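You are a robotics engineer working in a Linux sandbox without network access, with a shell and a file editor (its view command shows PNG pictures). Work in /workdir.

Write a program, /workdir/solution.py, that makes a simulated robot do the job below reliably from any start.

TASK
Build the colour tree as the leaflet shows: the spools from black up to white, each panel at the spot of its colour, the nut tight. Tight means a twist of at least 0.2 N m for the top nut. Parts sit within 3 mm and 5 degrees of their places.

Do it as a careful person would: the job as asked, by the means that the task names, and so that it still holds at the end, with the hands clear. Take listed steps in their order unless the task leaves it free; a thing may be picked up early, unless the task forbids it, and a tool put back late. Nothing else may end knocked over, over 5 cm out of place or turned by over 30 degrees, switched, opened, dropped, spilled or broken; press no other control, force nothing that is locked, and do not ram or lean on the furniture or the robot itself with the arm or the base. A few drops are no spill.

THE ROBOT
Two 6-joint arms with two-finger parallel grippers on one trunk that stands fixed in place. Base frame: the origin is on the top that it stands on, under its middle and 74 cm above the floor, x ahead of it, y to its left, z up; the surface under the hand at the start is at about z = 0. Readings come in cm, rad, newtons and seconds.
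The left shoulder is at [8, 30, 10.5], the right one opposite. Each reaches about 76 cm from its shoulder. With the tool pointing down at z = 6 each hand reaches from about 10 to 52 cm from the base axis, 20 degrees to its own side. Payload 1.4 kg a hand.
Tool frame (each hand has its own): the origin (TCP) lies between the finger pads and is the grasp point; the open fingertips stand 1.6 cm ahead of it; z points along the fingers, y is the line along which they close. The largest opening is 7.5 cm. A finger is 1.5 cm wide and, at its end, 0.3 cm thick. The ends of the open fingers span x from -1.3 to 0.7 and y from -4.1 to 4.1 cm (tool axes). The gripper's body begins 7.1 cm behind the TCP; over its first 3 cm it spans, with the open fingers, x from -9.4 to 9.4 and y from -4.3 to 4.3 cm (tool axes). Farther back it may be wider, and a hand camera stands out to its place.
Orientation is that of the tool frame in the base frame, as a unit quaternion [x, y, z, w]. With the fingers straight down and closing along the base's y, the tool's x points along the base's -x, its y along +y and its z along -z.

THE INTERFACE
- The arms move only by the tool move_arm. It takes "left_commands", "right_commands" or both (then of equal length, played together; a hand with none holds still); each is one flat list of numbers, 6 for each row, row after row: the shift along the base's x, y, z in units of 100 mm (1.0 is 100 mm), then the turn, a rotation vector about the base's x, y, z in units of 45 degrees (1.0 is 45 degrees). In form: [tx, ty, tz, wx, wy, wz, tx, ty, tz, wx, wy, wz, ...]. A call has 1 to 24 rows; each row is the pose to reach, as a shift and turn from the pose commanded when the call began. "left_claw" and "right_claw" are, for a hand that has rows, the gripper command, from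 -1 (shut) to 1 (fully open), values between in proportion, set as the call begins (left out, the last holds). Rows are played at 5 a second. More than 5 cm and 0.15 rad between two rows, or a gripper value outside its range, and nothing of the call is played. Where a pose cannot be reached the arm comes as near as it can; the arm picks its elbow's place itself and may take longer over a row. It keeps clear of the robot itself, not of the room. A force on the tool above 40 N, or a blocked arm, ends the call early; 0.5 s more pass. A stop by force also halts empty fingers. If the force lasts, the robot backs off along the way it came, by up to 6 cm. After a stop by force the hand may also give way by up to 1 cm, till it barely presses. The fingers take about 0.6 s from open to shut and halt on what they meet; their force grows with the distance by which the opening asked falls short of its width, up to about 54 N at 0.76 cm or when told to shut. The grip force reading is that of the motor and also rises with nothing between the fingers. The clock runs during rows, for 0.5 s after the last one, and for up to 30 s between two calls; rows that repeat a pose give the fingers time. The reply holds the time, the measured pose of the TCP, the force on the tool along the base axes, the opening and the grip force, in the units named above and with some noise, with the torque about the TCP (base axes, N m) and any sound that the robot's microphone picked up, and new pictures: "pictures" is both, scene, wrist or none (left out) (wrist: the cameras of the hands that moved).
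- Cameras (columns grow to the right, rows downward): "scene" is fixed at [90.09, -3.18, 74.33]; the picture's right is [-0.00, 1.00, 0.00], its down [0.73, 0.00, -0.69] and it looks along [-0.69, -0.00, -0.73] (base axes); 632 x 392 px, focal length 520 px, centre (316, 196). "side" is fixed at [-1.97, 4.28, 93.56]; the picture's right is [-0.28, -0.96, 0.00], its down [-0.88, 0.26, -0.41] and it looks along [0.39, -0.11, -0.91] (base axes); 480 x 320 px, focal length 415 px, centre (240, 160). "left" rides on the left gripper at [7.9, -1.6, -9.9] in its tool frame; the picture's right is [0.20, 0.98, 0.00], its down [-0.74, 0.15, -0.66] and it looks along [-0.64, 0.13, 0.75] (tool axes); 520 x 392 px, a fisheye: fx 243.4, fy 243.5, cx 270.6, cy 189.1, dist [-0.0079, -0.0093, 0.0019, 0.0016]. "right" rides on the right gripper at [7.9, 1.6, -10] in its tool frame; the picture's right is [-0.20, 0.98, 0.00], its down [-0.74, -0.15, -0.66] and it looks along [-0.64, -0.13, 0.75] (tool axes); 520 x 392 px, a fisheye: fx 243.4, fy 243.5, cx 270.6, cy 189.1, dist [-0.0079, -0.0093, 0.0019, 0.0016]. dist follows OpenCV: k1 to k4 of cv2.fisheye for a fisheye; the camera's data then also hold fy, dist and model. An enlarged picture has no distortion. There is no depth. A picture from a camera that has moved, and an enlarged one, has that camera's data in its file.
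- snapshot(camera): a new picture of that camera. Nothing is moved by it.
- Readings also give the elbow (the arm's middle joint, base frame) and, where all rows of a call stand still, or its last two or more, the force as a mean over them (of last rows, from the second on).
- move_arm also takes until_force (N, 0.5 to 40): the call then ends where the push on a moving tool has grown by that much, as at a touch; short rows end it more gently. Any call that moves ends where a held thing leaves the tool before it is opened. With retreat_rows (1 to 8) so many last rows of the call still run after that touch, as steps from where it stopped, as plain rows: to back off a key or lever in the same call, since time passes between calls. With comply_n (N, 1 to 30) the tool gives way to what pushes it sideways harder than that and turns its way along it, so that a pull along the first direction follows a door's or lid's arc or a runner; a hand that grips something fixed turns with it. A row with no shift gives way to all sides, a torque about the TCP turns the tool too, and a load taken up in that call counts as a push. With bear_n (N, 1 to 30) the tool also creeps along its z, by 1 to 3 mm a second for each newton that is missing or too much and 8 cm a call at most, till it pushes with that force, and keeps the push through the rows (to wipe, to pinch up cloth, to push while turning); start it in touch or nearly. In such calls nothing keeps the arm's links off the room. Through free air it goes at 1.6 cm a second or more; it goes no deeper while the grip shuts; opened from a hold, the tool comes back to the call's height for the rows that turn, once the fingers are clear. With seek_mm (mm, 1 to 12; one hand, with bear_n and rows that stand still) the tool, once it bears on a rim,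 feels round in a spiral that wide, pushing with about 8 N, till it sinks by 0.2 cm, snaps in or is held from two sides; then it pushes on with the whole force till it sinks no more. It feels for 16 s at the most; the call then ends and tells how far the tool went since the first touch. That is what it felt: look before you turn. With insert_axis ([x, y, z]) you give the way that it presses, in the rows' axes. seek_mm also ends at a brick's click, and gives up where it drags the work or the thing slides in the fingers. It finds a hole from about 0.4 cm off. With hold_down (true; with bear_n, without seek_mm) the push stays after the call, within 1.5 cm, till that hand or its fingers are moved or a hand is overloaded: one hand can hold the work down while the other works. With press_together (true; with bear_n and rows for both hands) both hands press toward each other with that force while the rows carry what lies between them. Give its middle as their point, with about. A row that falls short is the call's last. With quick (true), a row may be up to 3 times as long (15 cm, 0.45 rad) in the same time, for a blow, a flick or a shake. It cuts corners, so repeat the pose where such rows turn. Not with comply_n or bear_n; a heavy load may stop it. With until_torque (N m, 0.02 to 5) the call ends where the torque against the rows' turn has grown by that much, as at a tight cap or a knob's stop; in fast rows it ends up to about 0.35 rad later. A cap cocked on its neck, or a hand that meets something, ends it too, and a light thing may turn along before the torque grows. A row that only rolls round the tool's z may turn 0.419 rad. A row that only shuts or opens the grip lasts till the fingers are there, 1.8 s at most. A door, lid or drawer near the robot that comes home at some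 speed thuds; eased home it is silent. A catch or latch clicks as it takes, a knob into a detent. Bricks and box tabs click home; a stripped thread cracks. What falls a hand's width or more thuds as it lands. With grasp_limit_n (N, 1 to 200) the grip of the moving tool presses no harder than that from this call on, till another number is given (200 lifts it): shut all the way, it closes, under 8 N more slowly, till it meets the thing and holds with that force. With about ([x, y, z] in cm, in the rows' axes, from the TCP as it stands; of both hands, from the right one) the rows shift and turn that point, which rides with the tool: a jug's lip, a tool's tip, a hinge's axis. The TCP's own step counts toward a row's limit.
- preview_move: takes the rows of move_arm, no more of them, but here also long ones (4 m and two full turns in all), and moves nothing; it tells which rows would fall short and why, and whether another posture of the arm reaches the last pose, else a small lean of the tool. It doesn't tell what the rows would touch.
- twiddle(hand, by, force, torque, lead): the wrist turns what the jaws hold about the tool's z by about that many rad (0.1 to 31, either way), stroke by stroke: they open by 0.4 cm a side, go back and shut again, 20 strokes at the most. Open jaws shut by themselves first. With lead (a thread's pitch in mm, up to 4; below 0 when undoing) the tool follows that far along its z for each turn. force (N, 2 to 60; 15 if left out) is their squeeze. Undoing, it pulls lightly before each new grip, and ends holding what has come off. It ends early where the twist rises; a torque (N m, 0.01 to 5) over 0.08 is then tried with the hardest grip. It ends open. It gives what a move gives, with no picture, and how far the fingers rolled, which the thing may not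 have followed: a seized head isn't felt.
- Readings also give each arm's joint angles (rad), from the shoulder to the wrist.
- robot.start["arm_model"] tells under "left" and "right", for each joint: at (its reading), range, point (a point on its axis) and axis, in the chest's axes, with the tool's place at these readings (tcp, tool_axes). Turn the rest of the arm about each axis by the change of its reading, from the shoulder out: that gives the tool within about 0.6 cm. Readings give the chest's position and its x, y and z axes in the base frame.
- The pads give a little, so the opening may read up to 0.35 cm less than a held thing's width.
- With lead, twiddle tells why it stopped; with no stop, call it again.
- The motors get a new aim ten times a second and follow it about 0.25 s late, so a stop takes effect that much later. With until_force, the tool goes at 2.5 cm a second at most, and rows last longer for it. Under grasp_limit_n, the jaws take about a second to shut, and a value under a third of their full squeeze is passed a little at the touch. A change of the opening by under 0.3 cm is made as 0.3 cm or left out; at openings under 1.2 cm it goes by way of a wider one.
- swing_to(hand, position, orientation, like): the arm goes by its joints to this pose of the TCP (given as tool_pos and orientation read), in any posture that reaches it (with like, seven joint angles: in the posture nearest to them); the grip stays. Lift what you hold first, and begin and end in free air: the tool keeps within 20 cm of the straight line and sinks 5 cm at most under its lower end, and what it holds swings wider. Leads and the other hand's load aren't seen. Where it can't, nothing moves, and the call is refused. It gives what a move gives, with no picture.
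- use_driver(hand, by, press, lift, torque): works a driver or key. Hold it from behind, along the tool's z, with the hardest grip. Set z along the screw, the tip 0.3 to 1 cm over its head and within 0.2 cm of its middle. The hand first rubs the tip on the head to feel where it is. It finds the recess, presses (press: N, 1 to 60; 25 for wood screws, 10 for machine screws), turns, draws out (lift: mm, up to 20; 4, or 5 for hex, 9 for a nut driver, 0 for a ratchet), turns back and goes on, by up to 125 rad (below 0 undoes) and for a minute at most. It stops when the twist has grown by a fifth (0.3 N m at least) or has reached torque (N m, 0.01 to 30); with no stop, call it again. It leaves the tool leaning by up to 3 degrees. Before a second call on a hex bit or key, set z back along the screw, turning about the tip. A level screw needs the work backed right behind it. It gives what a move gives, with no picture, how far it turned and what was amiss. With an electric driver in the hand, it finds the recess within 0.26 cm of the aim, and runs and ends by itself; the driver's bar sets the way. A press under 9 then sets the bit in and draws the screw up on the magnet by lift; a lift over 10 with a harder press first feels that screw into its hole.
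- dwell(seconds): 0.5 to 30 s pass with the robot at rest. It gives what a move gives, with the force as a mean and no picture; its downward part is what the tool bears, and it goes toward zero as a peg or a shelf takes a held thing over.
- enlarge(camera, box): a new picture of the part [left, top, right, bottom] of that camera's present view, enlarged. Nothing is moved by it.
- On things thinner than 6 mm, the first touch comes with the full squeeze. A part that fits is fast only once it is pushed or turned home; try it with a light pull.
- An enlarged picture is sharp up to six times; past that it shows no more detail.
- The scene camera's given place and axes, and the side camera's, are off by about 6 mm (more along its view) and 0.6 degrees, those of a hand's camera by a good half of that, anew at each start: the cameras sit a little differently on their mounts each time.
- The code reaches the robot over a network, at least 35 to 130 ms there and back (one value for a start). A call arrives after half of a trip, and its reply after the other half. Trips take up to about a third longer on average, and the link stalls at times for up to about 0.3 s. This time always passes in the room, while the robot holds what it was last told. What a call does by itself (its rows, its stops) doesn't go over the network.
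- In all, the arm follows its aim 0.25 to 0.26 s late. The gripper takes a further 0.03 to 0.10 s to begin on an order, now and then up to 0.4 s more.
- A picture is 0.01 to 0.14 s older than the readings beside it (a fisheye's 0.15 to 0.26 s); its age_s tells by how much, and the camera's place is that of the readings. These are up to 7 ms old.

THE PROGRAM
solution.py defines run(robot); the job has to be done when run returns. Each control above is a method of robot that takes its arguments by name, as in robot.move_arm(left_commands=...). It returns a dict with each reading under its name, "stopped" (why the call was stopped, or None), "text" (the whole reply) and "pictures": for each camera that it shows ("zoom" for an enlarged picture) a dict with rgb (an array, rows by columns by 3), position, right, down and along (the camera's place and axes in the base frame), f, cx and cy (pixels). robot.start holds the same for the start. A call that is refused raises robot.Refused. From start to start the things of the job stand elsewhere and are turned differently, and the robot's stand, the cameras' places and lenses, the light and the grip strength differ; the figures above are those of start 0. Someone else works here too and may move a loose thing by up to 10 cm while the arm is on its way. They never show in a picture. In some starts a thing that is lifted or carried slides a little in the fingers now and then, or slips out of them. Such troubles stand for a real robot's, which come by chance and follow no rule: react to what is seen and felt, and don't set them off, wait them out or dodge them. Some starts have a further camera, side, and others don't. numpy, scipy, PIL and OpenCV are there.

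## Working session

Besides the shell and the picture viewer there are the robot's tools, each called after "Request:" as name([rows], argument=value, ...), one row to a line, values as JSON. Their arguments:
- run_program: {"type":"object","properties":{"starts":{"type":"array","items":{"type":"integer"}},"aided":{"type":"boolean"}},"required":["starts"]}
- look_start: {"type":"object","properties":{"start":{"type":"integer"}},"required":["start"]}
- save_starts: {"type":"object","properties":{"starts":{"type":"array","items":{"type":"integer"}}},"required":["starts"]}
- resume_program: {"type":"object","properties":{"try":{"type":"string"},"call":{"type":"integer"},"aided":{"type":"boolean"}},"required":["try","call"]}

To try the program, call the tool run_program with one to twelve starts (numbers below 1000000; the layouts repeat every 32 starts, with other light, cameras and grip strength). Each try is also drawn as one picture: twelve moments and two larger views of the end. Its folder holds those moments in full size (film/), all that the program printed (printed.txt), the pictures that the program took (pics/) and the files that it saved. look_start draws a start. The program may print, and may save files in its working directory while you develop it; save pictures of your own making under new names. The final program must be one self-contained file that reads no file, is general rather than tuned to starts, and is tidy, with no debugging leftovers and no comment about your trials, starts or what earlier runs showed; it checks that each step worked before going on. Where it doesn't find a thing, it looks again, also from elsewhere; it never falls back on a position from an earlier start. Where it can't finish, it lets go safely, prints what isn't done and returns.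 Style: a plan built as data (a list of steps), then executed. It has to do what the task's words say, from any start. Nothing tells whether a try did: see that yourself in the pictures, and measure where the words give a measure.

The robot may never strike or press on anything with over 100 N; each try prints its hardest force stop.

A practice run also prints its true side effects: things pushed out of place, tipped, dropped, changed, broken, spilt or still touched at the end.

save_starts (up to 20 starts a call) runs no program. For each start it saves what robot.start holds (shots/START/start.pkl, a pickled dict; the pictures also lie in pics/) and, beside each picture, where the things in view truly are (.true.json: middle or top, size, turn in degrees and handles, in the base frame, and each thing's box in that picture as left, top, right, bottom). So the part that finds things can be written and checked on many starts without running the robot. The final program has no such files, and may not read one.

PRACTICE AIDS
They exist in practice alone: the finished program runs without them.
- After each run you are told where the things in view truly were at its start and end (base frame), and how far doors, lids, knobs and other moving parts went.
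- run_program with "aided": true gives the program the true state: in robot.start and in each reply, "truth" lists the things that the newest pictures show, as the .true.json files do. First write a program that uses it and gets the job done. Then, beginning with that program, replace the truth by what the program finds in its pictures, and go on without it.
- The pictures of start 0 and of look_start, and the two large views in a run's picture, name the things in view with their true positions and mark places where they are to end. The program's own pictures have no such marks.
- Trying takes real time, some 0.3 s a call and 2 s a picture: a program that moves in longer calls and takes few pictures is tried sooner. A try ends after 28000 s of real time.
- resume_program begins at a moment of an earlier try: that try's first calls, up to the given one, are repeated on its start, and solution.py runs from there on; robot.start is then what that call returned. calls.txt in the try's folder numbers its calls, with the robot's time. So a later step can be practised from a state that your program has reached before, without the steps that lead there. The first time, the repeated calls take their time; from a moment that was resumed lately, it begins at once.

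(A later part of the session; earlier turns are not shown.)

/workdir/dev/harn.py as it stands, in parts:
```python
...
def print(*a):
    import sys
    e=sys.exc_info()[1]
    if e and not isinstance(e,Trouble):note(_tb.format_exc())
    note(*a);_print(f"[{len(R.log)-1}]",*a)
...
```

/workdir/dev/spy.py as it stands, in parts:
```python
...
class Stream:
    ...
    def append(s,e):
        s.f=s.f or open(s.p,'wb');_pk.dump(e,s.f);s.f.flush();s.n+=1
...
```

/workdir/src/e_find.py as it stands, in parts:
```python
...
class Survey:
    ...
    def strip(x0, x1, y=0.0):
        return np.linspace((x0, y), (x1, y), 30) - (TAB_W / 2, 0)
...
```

Request:
run_program(starts=[128,130,135,136,141,143], aided=true)

```text
start 128: the program ran to its end; ended at 1279 s after 942 calls; force stops 0; side effects: none; picture: runs/038_start128/film.png
truly, at the start (base frame, cm): colour tree foot middle [40.0, -3.3, 8.2], turned 161.0 degrees; black spool middle [8.1, -11.7, 1.2], turned -48.0 degrees; dark grey spool middle [21.2, 2.6, 1.2], turned 59.0 degrees; middle grey spool middle [30.2, -26.7, 1.2], turned -100.0 degrees; light grey spool middle [15.1, -3.5, 1.2], turned 4.0 degrees; white spool middle [16.7, 9.6, 1.2], turned -3.0 degrees; red colour panel middle [43.7, -25.5, 7.4], turned 11.0 degrees; orange colour panel middle [44.5, 19.7, 7.4], turned -33.0 degrees; yellow colour panel middle [44.9, -31.6, 7.4], turned 11.0 degrees; green colour panel middle [42.5, -19.5, 7.4], turned 11.0 degrees; blue colour panel middle [41.1, 14.5, 7.4], turned -33.0 degrees; purple colour panel middle [47.9, 25.1, 7.3], turned -33.0 degrees; top disc middle [25.2, 18.5, 0.4], turned -100.0 degrees; top nut middle [27.9, -36.2, 0.9], turned -19.0 degrees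; slotted stand middle [43.3, 20.2, 1.1], turned -33.0 degrees; slotted stand middle [42.5, -26.0, 1.1], turned 11.0 degrees
truly, at the end (base frame, cm): colour tree foot middle [40.0, -3.3, 8.2], turned 161.0 degrees; black spool middle [8.1, -11.7, 1.2], turned -48.0 degrees; dark grey spool middle [21.2, 2.6, 1.2], turned 59.0 degrees; middle grey spool middle [30.2, -26.7, 1.2], turned -100.0 degrees; light grey spool middle [15.1, -3.5, 1.2], turned 4.0 degrees; white spool middle [16.7, 9.6, 1.2], turned -3.0 degrees; red colour panel middle [34.3, -1.7, 7.7], turned 161.0 degrees; orange colour panel middle [35.4, -6.9, 7.7], turned -139.0 degrees; yellow colour panel middle [41.5, -9.1, 7.7], turned -79.0 degrees; green colour panel middle [42.6, -19.4, 7.4], turned 12.0 degrees; blue colour panel middle [41.2, 14.5, 7.4], turned -34.0 degrees; purple colour panel middle [39.2, 2.6, 7.7], turned 101.0 degrees; top disc middle [25.2, 18.5, 0.4], turned -100.0 degrees; top nut middle [27.9, -36.2, 0.9], turned -19.0 degrees; slotted stand middle [43.4, 20.2, 1.1], turned -34.0 degrees; slotted stand middle [42.7, -26.0, 1.1], turned 12.0 degrees

start 130: the program ran to its end; ended at 1247 s after 881 calls; force stops 0; side effects: none; picture: runs/038_start130/film.png
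truly, at the start (base frame, cm): colour tree foot middle [37.4, 19.3, 8.2], turned 78.0 degrees; black spool middle [18.8, 1.1, 1.2], turned -24.0 degrees; dark grey spool middle [16.5, 29.0, 1.2], turned 12.0 degrees; middle grey spool middle [20.2, -13.1, 1.2], turned -97.0 degrees; light grey spool middle [28.8, 5.1, 1.2], turned -96.0 degrees; white spool middle [30.9, 34.5, 1.2], turned 122.0 degrees; red colour panel middle [41.8, -5.3, 7.4], turned 0.0 degrees; orange colour panel middle [41.5, 44.3, 7.4], turned -4.0 degrees; yellow colour panel middle [41.8, -11.4, 7.4], turned 0.0 degrees; green colour panel middle [41.8, 0.9, 7.4], turned 0.0 degrees; blue colour panel middle [41.1, 38.1, 7.4], turned -4.0 degrees; purple colour panel middle [41.9, 50.5, 7.4], turned -4.0 degrees; top disc middle [12.2, 48.2, 0.4], turned -82.0 degrees; top nut middle [14.1, -6.5, 0.9], turned 57.0 degrees; slotted stand middle [40.2, 44.1, 1.1], turned -4.0 degrees; leaflet middle [59.8, 12.2, 13.3], turned -93.0 degrees
truly, at the end (base frame, cm): colour tree foot middle [37.4, 19.3, 8.2], turned 78.0 degrees; black spool middle [18.8, 1.1, 1.2], turned -24.0 degrees; dark grey spool middle [16.5, 29.0, 1.2], turned 12.0 degrees; middle grey spool middle [20.2, -13.1, 1.2], turned -97.0 degrees; light grey spool middle [28.8, 5.1, 1.2], turned -96.0 degrees; white spool middle [30.9, 34.5, 1.2], turned 122.0 degrees; red colour panel middle [38.7, 25.0, 7.8], turned 78.0 degrees; orange colour panel middle [33.3, 23.5, 7.7], turned 138.0 degrees; yellow colour panel middle [31.7, 17.9, 7.7], turned -162.0 degrees; green colour panel middle [41.9, 0.9, 7.4], turned 0.0 degrees; blue colour panel middle [41.1, 38.2, 7.4], turned -4.0 degrees; purple colour panel middle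 [43.0, 21.1, 7.8], turned 18.0 degrees; top disc middle [12.2, 48.2, 0.4], turned -82.0 degrees; top nut middle [14.1, -6.5, 0.9], turned 57.0 degrees; slotted stand middle [40.6, -5.5, 1.1], turned 0.0 degrees; leaflet middle [59.8, 12.2, 13.3], turned -93.0 degrees

start 135: the program ran to its end; ended at 1523 s after 1016 calls; force stops 0; side effects: none; picture: runs/038_start135/film.png
truly, at the start (base frame, cm): colour tree foot middle [39.3, 13.4, 8.2], turned 31.0 degrees; black spool middle [30.8, -12.1, 1.2], turned 24.0 degrees; dark grey spool middle [22.3, 17.3, 1.2], turned 172.0 degrees; middle grey spool middle [18.9, -18.9, 1.2], turned 107.0 degrees; light grey spool middle [21.2, -3.5, 1.2], turned -32.0 degrees; white spool middle [25.5, 38.6, 1.2], turned -114.0 degrees; red colour panel middle [45.4, -10.4, 7.4], turned 22.0 degrees; orange colour panel middle [43.5, 40.5, 7.4], turned 9.0 degrees; yellow colour panel middle [47.7, -16.1, 7.4], turned 22.0 degrees; green colour panel middle [43.0, -4.6, 7.4], turned 22.0 degrees; blue colour panel middle [44.5, 34.4, 7.4], turned 9.0 degrees; purple colour panel middle [42.5, 46.6, 7.4], turned 9.0 degrees; top disc middle [22.6, 9.4, 0.4], turned -111.0 degrees; top nut middle [34.8, -31.0, 0.9], turned 0.0 degrees; slotted stand middle [42.3, 40.1, 1.1], turned 9.0 degrees; slotted stand middle [44.3, -11.1, 1.1], turned 22.0 degrees
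truly, at the end (base frame, cm): colour tree foot middle [39.3, 13.4, 8.2], turned 31.0 degrees; black spool middle [30.8, -12.1, 1.2], turned 24.0 degrees; dark grey spool middle [22.3, 17.3, 1.2], turned 172.0 degrees; middle grey spool middle [18.9, -18.9, 1.2], turned 107.0 degrees; light grey spool middle [21.2, -3.5, 1.2], turned -32.0 degrees; white spool middle [25.5, 38.6, 1.2], turned -114.0 degrees; red colour panel middle [44.4, 16.4, 7.8], turned 31.0 degrees; orange colour panel middle [39.2, 19.3, 7.8], turned 92.0 degrees; yellow colour panel middle [34.1, 16.3, 7.8], turned 152.0 degrees; green colour panel middle [43.1, -4.6, 7.4], turned 23.0 degrees; blue colour panel middle [44.6, 34.4, 7.4], turned 9.0 degrees; purple colour panel middle [44.4, 10.5, 7.8], turned -29.0 degrees; top disc middle [22.6, 9.4, 0.4], turned -111.0 degrees; top nut middle [34.8, -31.0, 0.9], turned 0.0 degrees; slotted stand middle [44.5, -11.0, 1.1], turned 23.0 degrees; leaflet middle [65.4, 9.8, 13.3], turned -89.0 degrees
[324] Trouble with "put the orange panel in its slot": it is not where it was

start 136: the program ran to its end; ended at 1468 s after 979 calls; force stops 0; side effects: none; picture: runs/038_start136/film.png
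truly, at the start (base frame, cm): colour tree foot middle [36.7, -28.3, 8.2], turned -16.0 degrees; black spool middle [14.6, -37.7, 1.2], turned -70.0 degrees; dark grey spool middle [15.8, -20.6, 1.2], turned 68.0 degrees; middle grey spool middle [17.3, -48.2, 1.2], turned 26.0 degrees; light grey spool middle [25.0, -47.3, 1.2], turned -30.0 degrees; white spool middle [9.8, -16.9, 1.2], turned 2.0 degrees; red colour panel middle [41.5, -57.1, 7.4], turned 52.0 degrees; orange colour panel middle [36.9, -4.9, 7.4], turned -38.0 degrees; yellow colour panel middle [46.4, -60.9, 7.4], turned 52.0 degrees; green colour panel middle [36.7, -53.2, 7.4], turned 52.0 degrees; blue colour panel middle [33.0, -9.7, 7.4], turned -38.0 degrees; purple colour panel middle [40.7, 0.0, 7.4], turned -38.0 degrees; top disc middle [15.9, -3.2, 0.4], turned -115.0 degrees; top nut middle [17.5, -57.3, 0.9], turned -43.0 degrees; slotted stand middle [41.0, -58.2, 1.1], turned 52.0 degrees; slotted stand middle [35.7, -4.3, 1.1], turned -38.0 degrees
truly, at the end (base frame, cm): colour tree foot middle [36.7, -28.3, 8.2], turned -16.0 degrees; black spool middle [14.6, -37.7, 1.2], turned -70.0 degrees; dark grey spool middle [15.8, -20.6, 1.2], turned 68.0 degrees; middle grey spool middle [17.3, -48.2, 1.2], turned 26.0 degrees; light grey spool middle [25.0, -47.3, 1.2], turned -30.0 degrees; white spool middle [9.8, -16.9, 1.2], turned 2.0 degrees; red colour panel middle [42.4, -30.0, 7.8], turned -16.0 degrees; orange colour panel middle [40.9, -24.3, 7.8], turned 44.0 degrees; yellow colour panel middle [46.5, -60.9, 7.4], turned 52.0 degrees; green colour panel middle [36.7, -53.3, 7.4], turned 52.0 degrees; blue colour panel middle [32.5, -32.4, 7.8], turned -136.0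 degrees; purple colour panel middle [38.4, -33.9, 7.7], turned -76.0 degrees; top disc middle [15.9, -3.2, 0.4], turned -115.0 degrees; top nut middle [17.5, -57.3, 0.9], turned -43.0 degrees; slotted stand middle [36.0, -4.5, 1.1], turned -38.0 degrees; slotted stand middle [41.0, -58.2, 1.1], turned 52.0 degrees

start 141: the program ran to its end; ended at 1293 s after 899 calls; force stops 0; side effects: none; picture: runs/038_start141/film.png
truly, at the start (base frame, cm): colour tree foot middle [41.4, 23.7, 8.2], turned 88.0 degrees; black spool middle [22.1, 2.8, 1.2], turned 8.0 degrees; dark grey spool middle [28.3, 49.4, 1.2], turned 167.0 degrees; middle grey spool middle [20.2, -3.7, 1.2], turned -85.0 degrees; light grey spool middle [37.6, 11.8, 1.2], turned 105.0 degrees; white spool middle [31.6, 39.7, 1.2], turned -93.0 degrees; red colour panel middle [43.0, -4.7, 7.4], turned 24.0 degrees; orange colour panel middle [43.4, 46.9, 7.4], turned -14.0 degrees; yellow colour panel middle [45.5, -10.3, 7.4], turned 24.0 degrees; green colour panel middle [40.4, 1.0, 7.4], turned 24.0 degrees; blue colour panel middle [42.0, 41.1, 7.3], turned -14.0 degrees; purple colour panel middle [45.0, 52.9, 7.4], turned -14.0 degrees; top disc middle [10.8, 49.9, 0.4], turned 155.0 degrees; top nut middle [13.7, -8.8, 0.9], turned 66.0 degrees; slotted stand middle [41.9, -5.4, 1.1], turned 24.0 degrees; slotted stand middle [42.2, 47.0, 1.1], turned -14.0 degrees
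truly, at the end (base frame, cm): colour tree foot middle [41.4, 23.7, 8.2], turned 88.0 degrees; black spool middle [22.1, 2.8, 1.2], turned 8.0 degrees; dark grey spool middle [28.3, 49.4, 1.2], turned 167.0 degrees; middle grey spool middle [20.2, -3.7, 1.2], turned -85.0 degrees; light grey spool middle [37.6, 11.8, 1.2], turned 105.0 degrees; white spool middle [31.6, 39.7, 1.2], turned -93.0 degrees; red colour panel middle [41.8, 29.5, 7.8], turned 88.0 degrees; orange colour panel middle [36.6, 27.0, 7.8], turned 148.0 degrees; yellow colour panel middle [36.3, 20.8, 7.8], turned -152.0 degrees; green colour panel middle [40.4, 1.1, 7.4], turned 24.0 degrees; blue colour panel middle [42.0, 41.2, 7.3], turned -15.0 degrees; purple colour panel middle [46.5, 26.6, 7.8], turned 28.0 degrees; top disc middle [10.8, 49.9, 0.4], turned 155.0 degrees; top nut middle [13.7, -8.8, 0.9], turned 66.0 degrees; slotted stand middle [41.9, -5.3, 1.1], turned 24.0 degrees; leaflet middle [63.6, 29.5, 13.3], turned -90.0 degrees

start 143: the program ran to its end; ended at 1175 s after 807 calls; force stops 0; side effects: none; picture: runs/038_start143/film.png
truly, at the start (base frame, cm): colour tree foot middle [33.4, 24.3, 8.2], turned 84.0 degrees; black spool middle [27.6, 0.0, 1.2], turned 36.0 degrees; dark grey spool middle [16.6, 23.5, 1.2], turned -143.0 degrees; middle grey spool middle [10.6, 1.9, 1.2], turned -90.0 degrees; light grey spool middle [23.6, 8.2, 1.2], turned -86.0 degrees; white spool middle [18.6, 40.2, 1.2], turned -58.0 degrees; red colour panel middle [43.5, 3.7, 7.4], turned 12.0 degrees; orange colour panel middle [35.8, 44.8, 7.4], turned -26.0 degrees; yellow colour panel middle [44.8, -2.3, 7.4], turned 12.0 degrees; green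 colour panel middle [42.2, 9.8, 7.4], turned 12.0 degrees; blue colour panel middle [33.1, 39.2, 7.4], turned -26.0 degrees; purple colour panel middle [38.5, 50.4, 7.4], turned -26.0 degrees; top disc middle [13.3, 51.1, 0.4], turned -176.0 degrees; top nut middle [23.8, -17.5, 0.9], turned 15.0 degrees; slotted stand middle [34.6, 45.2, 1.1], turned -26.0 degrees; paint pot middle [68.0, -28.0, 5.0], turned -108.0 degrees
truly, at the end (base frame, cm): colour tree foot middle [33.4, 24.3, 8.2], turned 84.0 degrees; black spool middle [27.6, 0.0, 1.2], turned 36.0 degrees; dark grey spool middle [16.6, 23.5, 1.2], turned -143.0 degrees; middle grey spool middle [10.6, 1.9, 1.2], turned -90.0 degrees; light grey spool middle [23.6, 8.2, 1.2], turned -86.0 degrees; white spool middle [18.6, 40.2, 1.2], turned -58.0 degrees; red colour panel middle [34.2, 30.1, 7.8], turned 84.0 degrees; orange colour panel middle [28.8, 28.0, 7.7], turned 144.0 degrees; yellow colour panel middle [28.0, 21.9, 7.8], turned -157.0 degrees; green colour panel middle [42.2, 9.7, 7.4], turned 12.0 degrees; blue colour panel middle [33.1, 39.3, 7.4], turned -26.0 degrees; purple colour panel middle [38.7, 26.6, 7.8], turned 24.0 degrees; top disc middle [13.3, 51.1, 0.4], turned -176.0 degrees; top nut middle [23.8, -17.5, 0.9], turned 15.0 degrees; slotted stand middle [42.4, 3.2, 1.1], turned 12.0 degrees; slotted stand middle [34.6, 45.2, 1.1], turned -26.0 degrees
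```

```bash
cd /workdir; export OMP_NUM_THREADS=1 OPENBLAS_NUM_THREADS=1
cat > dev/m52.py <<'E'
import re,glob,sys,collections
import numpy as np
S=collections.defaultdict(list)
for f in sorted(glob.glob(f'/workdir/runs/{sys.argv[1]}*/notes.txt')):
    for l in open(f):
        m=re.search(r'VAR (\w+) (\w+) z(\d+) y(\S+) roll(\S+) Fz(\S+) (.*)',l)
        if m:
            st=[(float(a),float(b),float(c)) for a,b,c in re.findall(r'([\d.]+):([\d.]+)\(([-+\d.]+)\)',m[7])]
            S[m[1]].append((f[-13:-10],m[2],int(m[3]),float(m[4]),float(m[5]),st,l))
for v in sorted(S):
    e=np.array([s[5][-1][1] for s in S[v]]);print(v,len(e),'final tilt counts',[int((e==k).sum()) for k in range(5)],'widths',np.mean([[w[0] for w in s[5]] for s in S[v]],0).round(2))
for v in sys.argv[2:]:
    for s in S[v]:
        if s[5][-1][1]>=2:print(s[0],s[6].strip())
E
python dev/m52.py 038 B C F G
```

```text
A 72 final tilt counts [38, 10, 10, 14, 0] widths [0.42 1.82 1.02 1.82]
B 72 final tilt counts [32, 14, 9, 17, 0] widths [0.42 0.76 1.8 ]
C 72 final tilt counts [29, 12, 15, 16, 0] widths [0.42 0.49 0.77 1.77]
D 72 final tilt counts [20, 15, 13, 24, 0] widths [0.42 1.82 0.64 1.8 ]
E 72 final tilt counts [34, 12, 14, 12, 0] widths [0.42 0.42 0.75 1.79]
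F 72 final tilt counts [28, 12, 15, 17, 0] widths [0.42 0.76 1.1  1.8 ]
G 72 final tilt counts [23, 20, 12, 17, 0] widths [0.42 1.82 0.49 0.78 1.78]
128 [233] VAR B yel z10 y+0.07 roll-0.0 Fz0 0.42:1(+0.07) 0.85:0(+0.07) 1.85:3(+0.38)
128 [452] VAR B ora z9 y+0.17 roll-0.4 Fz2 0.43:1(+0.12) 0.64:0(+0.06) 1.75:3(+0.34)
130 [163] VAR B yel z11 y-0.07 roll+0.2 Fz6 0.43:1(-0.11) 0.64:0(-0.11) 1.74:2(+0.20)
130 [203] VAR B yel z11 y-0.16 roll+0.4 Fz5 0.43:1(-0.11) 0.64:0(-0.11) 1.74:2(-0.21)
130 [264] VAR B yel z11 y-0.13 roll+0.2 Fz3 0.43:0(-0.11) 0.64:0(-0.11) 1.74:2(+0.20)
130 [382] VAR B ora z11 y-0.21 roll-0.2 Fz6 0.43:1(-0.24) 0.84:0(-0.10) 1.86:3(-0.38)
130 [473] VAR B ora z11 y-0.24 roll-0.1 Fz1 0.43:1(-0.17) 0.67:2(-0.24) 1.77:3(-0.39)
130 [679] VAR B red z9 y-0.03 roll+0.3 Fz2 0.43:1(-0.09) 0.67:1(-0.09) 1.77:3(-0.38)
130 [819] VAR B pur z10 y+0.04 roll+0.0 Fz2 0.41:0(-0.02) 0.84:2(+0.17) 1.83:2(+0.20)
135 [194] VAR B yel z11 y-0.00 roll+0.1 Fz1 0.42:0(-0.02) 0.68:0(-0.02) 1.77:3(-0.37)
135 [484] VAR B ora z10 y-0.10 roll+0.2 Fz1 0.42:1(-0.10) 0.65:0(-0.00) 1.75:3(-0.30)
135 [575] VAR B ora z9 y-0.05 roll+0.3 Fz1 0.42:0(-0.00) 0.65:1(-0.10) 1.75:3(-0.30)
135 [730] VAR B red z11 y-0.14 roll-0.1 Fz1 0.40:0(+0.08) 0.80:1(-0.06) 1.80:3(-0.28)
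136 [203] VAR B ora z10 y+0.08 roll-0.0 Fz7 0.42:1(-0.04) 0.86:1(+0.03) 1.84:3(+0.31)
136 [520] VAR B red z10 y-0.20 roll+0.0 Fz1 0.42:1(-0.16) 0.86:2(-0.26) 1.84:2(-0.26)
136 [693] VAR B pur z10 y-0.02 roll+0.0 Fz3 0.42:1(+0.08) 0.84:2(+0.17) 1.82:3(+0.29)
136 [764] VAR B pur z10 y-0.04 roll+0.3 Fz1 0.42:1(+0.08) 0.84:0(-0.02) 1.84:2(+0.17)
141 [214] VAR B yel z12 y+0.16 roll-0.1 Fz3 0.43:1(+0.08) 0.67:1(+0.08) 1.76:2(-0.19)
141 [408] VAR B ora z11 y-0.17 roll+0.3 Fz1 0.43:1(-0.20) 0.67:2(-0.25) 1.76:2(-0.25)
141 [463] VAR B ora z11 y-0.14 roll-0.1 Fz-0 0.43:1(-0.06) 0.67:2(-0.20) 1.76:3(-0.42)
141 [499] VAR B ora z11 y-0.31 roll+0.5 Fz1 0.43:1(-0.20) 0.67:2(-0.25) 1.76:3(-0.34)
141 [673] VAR B red z9 y-0.02 roll+0.1 Fz10 0.43:1(-0.10) 0.67:2(-0.20) 1.76:3(-0.40)
141 [693] VAR B red z9 y+0.01 roll-0.0 Fz4 0.43:1(-0.09) 0.67:0(+0.01) 1.76:3(-0.39)
143 [194] VAR B yel z11 y+0.00 roll+0.1 Fz4 0.43:0(-0.00) 0.66:0(-0.00) 1.76:3(+0.31)
143 [464] VAR B ora z10 y-0.24 roll+0.1 Fz1 0.42:1(-0.01) 0.83:2(-0.15) 1.84:2(-0.15)
143 [786] VAR B pur z13 y-0.06 roll+0.1 Fz0 0.42:0(-0.05) 0.82:1(-0.19) 1.81:3(-0.41)
128 [203] VAR C yel z10 y+0.09 roll+0.1 Fz6 0.42:1(+0.07) 0.49:1(+0.09) 0.78:2(+0.29) 1.78:2(+0.29)
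128 [269] VAR C yel z10 y+0.06 roll+0.0 Fz1 0.42:0(+0.07) 0.49:0(+0.07) 0.77:0(+0.07) 1.76:3(-0.24)
128 [474] VAR C ora z9 y+0.06 roll-0.3 Fz2 0.43:1(+0.13) 0.49:0(+0.13) 0.78:0(+0.06) 1.78:3(-0.23)
128 [614] VAR C red z7 y+0.04 roll+0.1 Fz9 0.42:0(+0.12) 0.49:0(+0.12) 0.78:2(+0.22) 1.78:2(+0.22)
128 [854] VAR C pur z8 y-0.18 roll+0.4 Fz1 0.42:1(-0.05) 0.49:1(-0.05) 0.77:2(-0.14) 1.76:3(-0.34)
128 [883] VAR C pur z8 y-0.17 roll+0.3 Fz2 0.42:1(-0.05) 0.49:1(-0.05) 0.78:2(-0.14) 1.78:3(-0.34)
128 [909] VAR C pur z8 y-0.12 roll+0.3 Fz1 0.42:1(-0.05) 0.49:1(-0.05) 0.77:0(+0.07) 1.76:3(-0.34)
130 [199] VAR C yel z11 y-0.29 roll+0.6 Fz1 0.43:1(-0.11) 0.49:1(-0.11) 0.78:0(-0.11) 1.77:2(+0.20)
130 [239] VAR C yel z11 y-0.20 roll+0.3 Fz4 0.41:1(-0.11) 0.49:1(-0.11) 0.78:0(-0.11) 1.77:2(+0.20)
130 [387] VAR C ora z11 y-0.30 roll+0.3 Fz3 0.41:1(-0.24) 0.49:1(-0.24) 0.78:2(-0.24) 1.77:2(-0.24)
130 [423] VAR C ora z11 y-0.25 roll+0.3 Fz9 0.43:2(-0.24) 0.49:2(-0.30) 0.78:2(-0.31) 1.77:2(-0.31)
130 [604] VAR C red z10 y+0.11 roll-0.3 Fz10 0.43:0(+0.03) 0.49:0(+0.03) 0.78:1(+0.03) 1.77:2(+0.13)
130 [650] VAR C red z9 y-0.04 roll+0.3 Fz1 0.43:0(-0.07) 0.49:0(-0.16) 0.78:2(-0.26) 1.77:2(-0.26)
130 [824] VAR C pur z10 y+0.01 roll+0.1 Fz2 0.41:0(-0.02) 0.49:0(-0.02) 0.78:1(-0.11) 1.77:2(-0.21)
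135 [986] VAR C pur z11 y+0.04 roll-0.0 Fz4 0.40:0(+0.07) 0.47:0(+0.07) 0.75:0(+0.02) 1.75:2(+0.30)
136 [279] VAR C ora z10 y+0.07 roll-0.0 Fz9 0.42:0(-0.11) 0.49:0(-0.11) 0.78:0(-0.11) 1.79:3(+0.31)
136 [506] VAR C red z10 y-0.40 roll+0.3 Fz1 0.42:1(-0.19) 0.49:1(-0.16) 0.78:2(-0.26) 1.79:2(-0.26)
136 [735] VAR C pur z10 y-0.08 roll+0.3 Fz0 0.42:1(+0.08) 0.49:1(+0.08) 0.78:0(-0.02) 1.77:3(+0.29)
136 [784] VAR C pur z10 y-0.10 roll+0.3 Fz0 0.42:0(-0.02) 0.49:0(+0.08) 0.78:1(+0.08) 1.77:3(+0.29)
136 [894] VAR C blu z7 y-0.06 roll-0.3 Fz0 0.44:0(+0.10) 0.49:0(+0.10) 0.78:1(-0.04) 1.79:3(-0.32)
141 [184] VAR C yel z12 y+0.08 roll+0.2 Fz7 0.43:1(+0.08) 0.49:1(+0.08) 0.77:1(+0.08) 1.78:3(+0.30)
141 [413] VAR C ora z11 y-0.35 roll+0.4 Fz1 0.43:2(-0.20) 0.49:2(-0.20) 0.77:3(-0.34) 1.78:3(-0.34)
141 [485] VAR C ora z11 y-0.16 roll+0.1 Fz2 0.43:1(-0.12) 0.49:1(-0.12) 0.77:2(-0.34) 1.78:2(-0.34)
141 [664] VAR C red z9 y-0.01 roll+0.2 Fz4 0.43:1(-0.10) 0.49:0(-0.10) 0.77:2(-0.30) 1.78:2(-0.30)
143 [190] VAR C yel z11 y-0.15 roll+0.3 Fz3 0.43:1(-0.10) 0.50:1(-0.10) 0.78:0(-0.00) 1.79:2(+0.22)
143 [230] VAR C yel z11 y-0.07 roll+0.5 Fz5 0.43:0(-0.10) 0.50:1(-0.10) 0.78:0(-0.00) 1.78:3(-0.32)
143 [378] VAR C ora z10 y-0.22 roll+0.3 Fz4 0.42:1(-0.01) 0.50:1(-0.01) 0.77:2(-0.15) 1.78:3(-0.29)
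143 [414] VAR C ora z10 y-0.30 roll+0.3 Fz1 0.42:1(-0.01) 0.50:1(-0.15) 0.77:2(-0.15) 1.78:2(-0.15)
143 [450] VAR C ora z10 y-0.19 roll+0.1 Fz2 0.42:1(-0.01) 0.50:1(-0.01) 0.77:2(-0.15) 1.78:3(-0.29)
143 [582] VAR C red z10 y-0.10 roll+0.2 Fz0 0.42:1(-0.09) 0.48:1(-0.09) 0.77:1(-0.09) 1.78:3(-0.29)
143 [722] VAR C pur z13 y+0.01 roll+0.0 Fz4 0.42:0(-0.05) 0.48:0(-0.10) 0.77:0(-0.05) 1.78:3(-0.41)
128 [219] VAR F yel z10 y+0.10 roll-0.0 Fz1 0.42:0(+0.17) 0.84:0(+0.07) 1.13:3(+0.38) 1.83:3(+0.38)
128 [412] VAR F ora z9 y-0.04 roll+0.0 Fz2 0.43:0(+0.06) 0.66:0(-0.02) 1.06:2(+0.20) 1.76:3(+0.40)
128 [479] VAR F ora z9 y+0.21 roll-0.3 Fz2 0.43:1(+0.12) 0.66:0(+0.06) 1.06:2(+0.26) 1.76:2(+0.26)
128 [655] VAR F red z7 y+0.00 roll+0.0 Fz1 0.43:0(+0.03) 0.64:0(+0.03) 1.15:2(-0.19) 1.75:2(-0.19)
128 [859] VAR F pur z8 y+0.06 roll-0.1 Fz2 0.42:0(+0.07) 0.83:1(-0.14) 1.13:2(-0.24) 1.83:3(-0.34)
128 [874] VAR F pur z8 y-0.09 roll+0.1 Fz2 0.42:1(-0.03) 0.83:2(-0.14) 1.13:3(-0.34) 1.83:3(-0.34)
130 [464] VAR F ora z11 y-0.05 roll-0.3 Fz1 0.43:1(-0.17) 0.67:1(-0.17) 1.07:2(-0.31) 1.77:2(-0.31)
130 [645] VAR F red z9 y-0.01 roll+0.3 Fz4 0.43:0(-0.07) 0.67:1(-0.07) 1.07:3(-0.38) 1.77:3(-0.38)
130 [669] VAR F red z9 y-0.05 roll+0.3 Fz1 0.43:1(-0.09) 0.67:0(+0.03) 1.07:3(-0.38) 1.77:3(-0.38)
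130 [815] VAR F pur z10 y+0.07 roll-0.1 Fz0 0.41:0(+0.08) 0.84:2(+0.20) 1.13:2(+0.20) 1.83:2(+0.20)
135 [251] VAR F yel z12 y-0.11 roll+0.0 Fz9 0.42:0(-0.06) 0.85:1(-0.06) 1.15:2(-0.20) 1.85:2(-0.20)
135 [499] VAR F ora z9 y-0.14 roll+0.3 Fz1 0.42:1(-0.10) 0.65:2(-0.20) 1.05:2(-0.20) 1.75:2(-0.20)
135 [936] VAR F pur z11 y+0.18 roll-0.2 Fz1 0.40:0(+0.16) 0.80:1(+0.16) 1.10:2(+0.30) 1.80:3(+0.38)
135 [951] VAR F pur z10 y-0.12 roll+0.1 Fz2 0.40:0(+0.02) 0.82:0(+0.02) 1.12:2(+0.25) 1.82:2(+0.30)
135 [991] VAR F pur z11 y-0.05 roll-0.0 Fz5 0.40:0(+0.07) 0.80:0(+0.16) 1.10:2(-0.06) 1.80:2(-0.06)
136 [229] VAR F ora z10 y+0.11 roll+0.0 Fz4 0.42:0(-0.11) 0.84:1(-0.18) 1.14:2(-0.25) 1.84:3(-0.39)
136 [269] VAR F ora z10 y+0.06 roll+0.1 Fz7 0.42:0(-0.11) 0.84:0(-0.04) 1.12:2(+0.10) 1.82:2(+0.10)
136 [547] VAR F red z10 y-0.16 roll+0.0 Fz1 0.44:1(-0.19) 0.65:1(-0.16) 1.16:3(-0.38) 1.75:3(-0.38)
136 [754] VAR F pur z10 y-0.06 roll+0.4 Fz0 0.42:1(+0.08) 0.84:2(+0.17) 1.12:2(+0.17) 1.82:2(+0.17)
136 [899] VAR F blu z7 y+0.03 roll-0.7 Fz2 0.44:1(+0.17) 0.67:3(+0.31) 1.06:3(+0.31) 1.77:3(+0.31)
141 [240] VAR F yel z12 y+0.16 roll+0.0 Fz1 0.43:1(+0.12) 0.67:0(+0.03) 1.06:3(+0.25) 1.76:3(+0.34)
141 [423] VAR F ora z11 y-0.30 roll+0.4 Fz1 0.43:1(-0.20) 0.67:2(-0.20) 1.06:3(-0.34) 1.76:3(-0.34)
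141 [444] VAR F ora z11 y-0.32 roll+0.3 Fz2 0.43:1(-0.20) 0.67:2(-0.29) 1.06:3(-0.34) 1.76:3(-0.34)
141 [490] VAR F ora z11 y-0.14 roll+0.2 Fz1 0.43:1(-0.20) 0.67:1(-0.12) 1.06:2(-0.25) 1.76:2(-0.25)
141 [627] VAR F red z9 y-0.03 roll+0.3 Fz4 0.43:1(-0.10) 0.67:0(+0.01) 1.06:0(+0.00) 1.76:2(+0.21)
141 [819] VAR F pur z14 y+0.24 roll-0.0 Fz2 0.41:1(+0.03) 0.81:0(+0.03) 1.12:0(+0.03) 1.82:2(+0.17)
141 [834] VAR F pur z14 y+0.07 roll-0.1 Fz1 0.40:1(+0.03) 0.81:1(+0.03) 1.12:2(+0.17) 1.82:2(+0.17)
143 [180] VAR F yel z11 y+0.06 roll+0.1 Fz6 0.42:0(-0.00) 0.83:1(+0.09) 1.14:1(+0.22) 1.84:3(+0.31)
143 [388] VAR F ora z10 y-0.28 roll+0.4 Fz0 0.42:1(-0.01) 0.83:2(-0.15) 1.14:3(-0.29) 1.84:3(-0.29)
143 [577] VAR F red z10 y-0.06 roll-0.0 Fz-0 0.42:0(-0.09) 0.82:0(-0.09) 1.10:2(-0.19) 1.81:2(-0.19)
143 [601] VAR F red z10 y-0.01 roll+0.2 Fz2 0.42:1(+0.01) 0.82:0(+0.01) 1.10:3(-0.29) 1.81:3(-0.29)
143 [782] VAR F pur z13 y-0.07 roll+0.0 Fz1 0.42:0(-0.05) 0.82:0(-0.05) 1.10:0(-0.05) 1.81:3(+0.26)
128 [214] VAR G yel z10 y+0.02 roll-0.0 Fz0 0.42:1(+0.07) 1.82:3(-0.24) 0.49:0(+0.07) 0.77:0(+0.07) 1.76:2(-0.14)
128 [458] VAR G ora z9 y+0.11 roll-0.2 Fz2 0.43:0(+0.06) 1.83:0(-0.01) 0.49:0(+0.06) 0.78:0(-0.01) 1.78:3(-0.29)
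128 [464] VAR G ora z9 y+0.04 roll-0.2 Fz2 0.43:0(+0.13) 1.83:1(+0.27) 0.49:0(+0.06) 0.78:1(+0.20) 1.78:3(+0.34)
128 [639] VAR G red z7 y-0.01 roll+0.2 Fz2 0.42:0(+0.03) 1.82:0(+0.03) 0.49:0(+0.03) 0.78:0(+0.03) 1.78:3(+0.34)
128 [924] VAR G pur z8 y-0.12 roll+0.4 Fz1 0.42:1(-0.03) 1.82:0(+0.07) 0.49:1(-0.13) 0.78:0(-0.03) 1.78:3(-0.34)
130 [224] VAR G yel z11 y-0.16 roll+0.2 Fz1 0.41:1(-0.11) 1.83:2(+0.20) 0.49:1(-0.21) 0.78:0(-0.11) 1.77:2(-0.30)
130 [408] VAR G ora z11 y-0.15 roll-0.3 Fz9 0.43:1(-0.16) 1.83:1(-0.10) 0.49:1(-0.24) 0.78:2(-0.24) 1.77:3(-0.38)
130 [675] VAR G red z9 y-0.03 roll+0.1 Fz0 0.43:0(-0.09) 1.83:3(-0.38) 0.49:0(-0.09) 0.78:0(-0.09) 1.77:3(+0.33)
135 [545] VAR G ora z10 y-0.12 roll+0.4 Fz1 0.42:0(-0.10) 1.82:2(+0.09) 0.50:1(-0.10) 0.78:2(-0.20) 1.77:2(-0.20)
135 [551] VAR G ora z9 y-0.07 roll+0.2 Fz0 0.45:0(-0.00) 1.85:3(-0.30) 0.50:0(-0.00) 0.78:1(+0.10) 1.77:3(+0.30)
135 [757] VAR G red z11 y+0.07 roll-0.4 Fz1 0.40:0(+0.08) 1.80:1(+0.03) 0.47:0(+0.03) 0.78:1(-0.06) 1.77:2(-0.19)
136 [264] VAR G ora z10 y+0.02 roll-0.0 Fz8 0.42:0(-0.11) 1.82:0(-0.11) 0.49:0(-0.11) 0.78:0(-0.11) 1.77:3(+0.31)
136 [290] VAR G ora z10 y-0.01 roll+0.1 Fz1 0.42:0(-0.11) 1.82:3(-0.39) 0.49:0(-0.11) 0.78:0(-0.11) 1.79:3(+0.25)
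136 [526] VAR G red z10 y-0.33 roll+0.2 Fz6 0.42:1(-0.19) 1.82:1(-0.19) 0.49:1(-0.19) 0.78:2(-0.28) 1.79:2(-0.28)
136 [760] VAR G pur z10 y-0.03 roll+0.3 Fz1 0.42:1(+0.08) 1.82:0(+0.08) 0.49:1(+0.08) 0.78:2(+0.17) 1.79:2(+0.17)
136 [889] VAR G blu z7 y-0.07 roll-0.3 Fz2 0.44:0(+0.10) 1.82:0(+0.10) 0.49:0(+0.10) 0.78:2(+0.25) 1.79:2(+0.25)
141 [195] VAR G yel z12 y+0.03 roll+0.2 Fz0 0.43:1(+0.03) 1.84:1(+0.03) 0.49:0(+0.08) 0.77:0(+0.03) 1.78:3(+0.30)
141 [261] VAR G yel z12 y+0.06 roll+0.3 Fz2 0.43:0(+0.03) 1.84:3(+0.30) 0.49:1(+0.08) 0.76:0(+0.03) 1.76:2(-0.28)
141 [434] VAR G ora z11 y-0.24 roll+0.0 Fz7 0.43:1(-0.12) 1.84:1(-0.12) 0.49:1(-0.17) 0.79:2(-0.25) 1.78:2(-0.25)
141 [469] VAR G ora z11 y-0.22 roll+0.4 Fz2 0.43:2(-0.20) 1.84:3(-0.34) 0.49:2(-0.25) 0.79:3(-0.34) 1.78:3(-0.34)
141 [643] VAR G red z9 y-0.07 roll+0.4 Fz3 0.43:1(-0.09) 1.84:3(-0.40) 0.49:1(-0.09) 0.77:2(-0.29) 1.78:2(-0.29)
141 [649] VAR G red z9 y+0.02 roll+0.1 Fz5 0.43:0(-0.10) 1.84:0(+0.01) 0.49:0(-0.10) 0.77:0(+0.00) 1.78:3(+0.31)
141 [849] VAR G pur z14 y+0.12 roll-0.0 Fz1 0.41:0(+0.03) 1.82:0(+0.03) 0.49:0(-0.02) 0.77:0(-0.02) 1.76:2(+0.12)
143 [175] VAR G yel z11 y-0.00 roll+0.4 Fz5 0.42:0(-0.00) 1.82:0(-0.00) 0.50:0(-0.00) 0.78:1(-0.10) 1.79:3(-0.32)
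143 [399] VAR G ora z10 y-0.08 roll-0.2 Fz8 0.42:1(-0.01) 1.81:0(+0.07) 0.50:1(-0.01) 0.77:2(-0.15) 1.78:3(-0.29)
143 [561] VAR G red z10 y-0.05 roll-0.1 Fz2 0.42:0(-0.09) 1.81:3(-0.29) 0.50:1(-0.09) 0.77:2(-0.19) 1.78:2(-0.19)
143 [567] VAR G red z10 y+0.08 roll-0.3 Fz1 0.42:0(+0.01) 1.81:0(+0.01) 0.50:0(-0.09) 0.77:0(+0.01) 1.78:3(+0.31)
143 [717] VAR G pur z13 y-0.03 roll+0.1 Fz0 0.42:0(-0.05) 1.81:3(-0.41) 0.48:0(-0.05) 0.77:0(-0.05) 1.78:3(-0.41)
143 [792] VAR G pur z13 y-0.09 roll+0.1 Fz3 0.42:1(-0.05) 1.81:0(-0.05) 0.48:0(-0.05) 0.77:0(-0.05) 1.78:3(-0.28)
```

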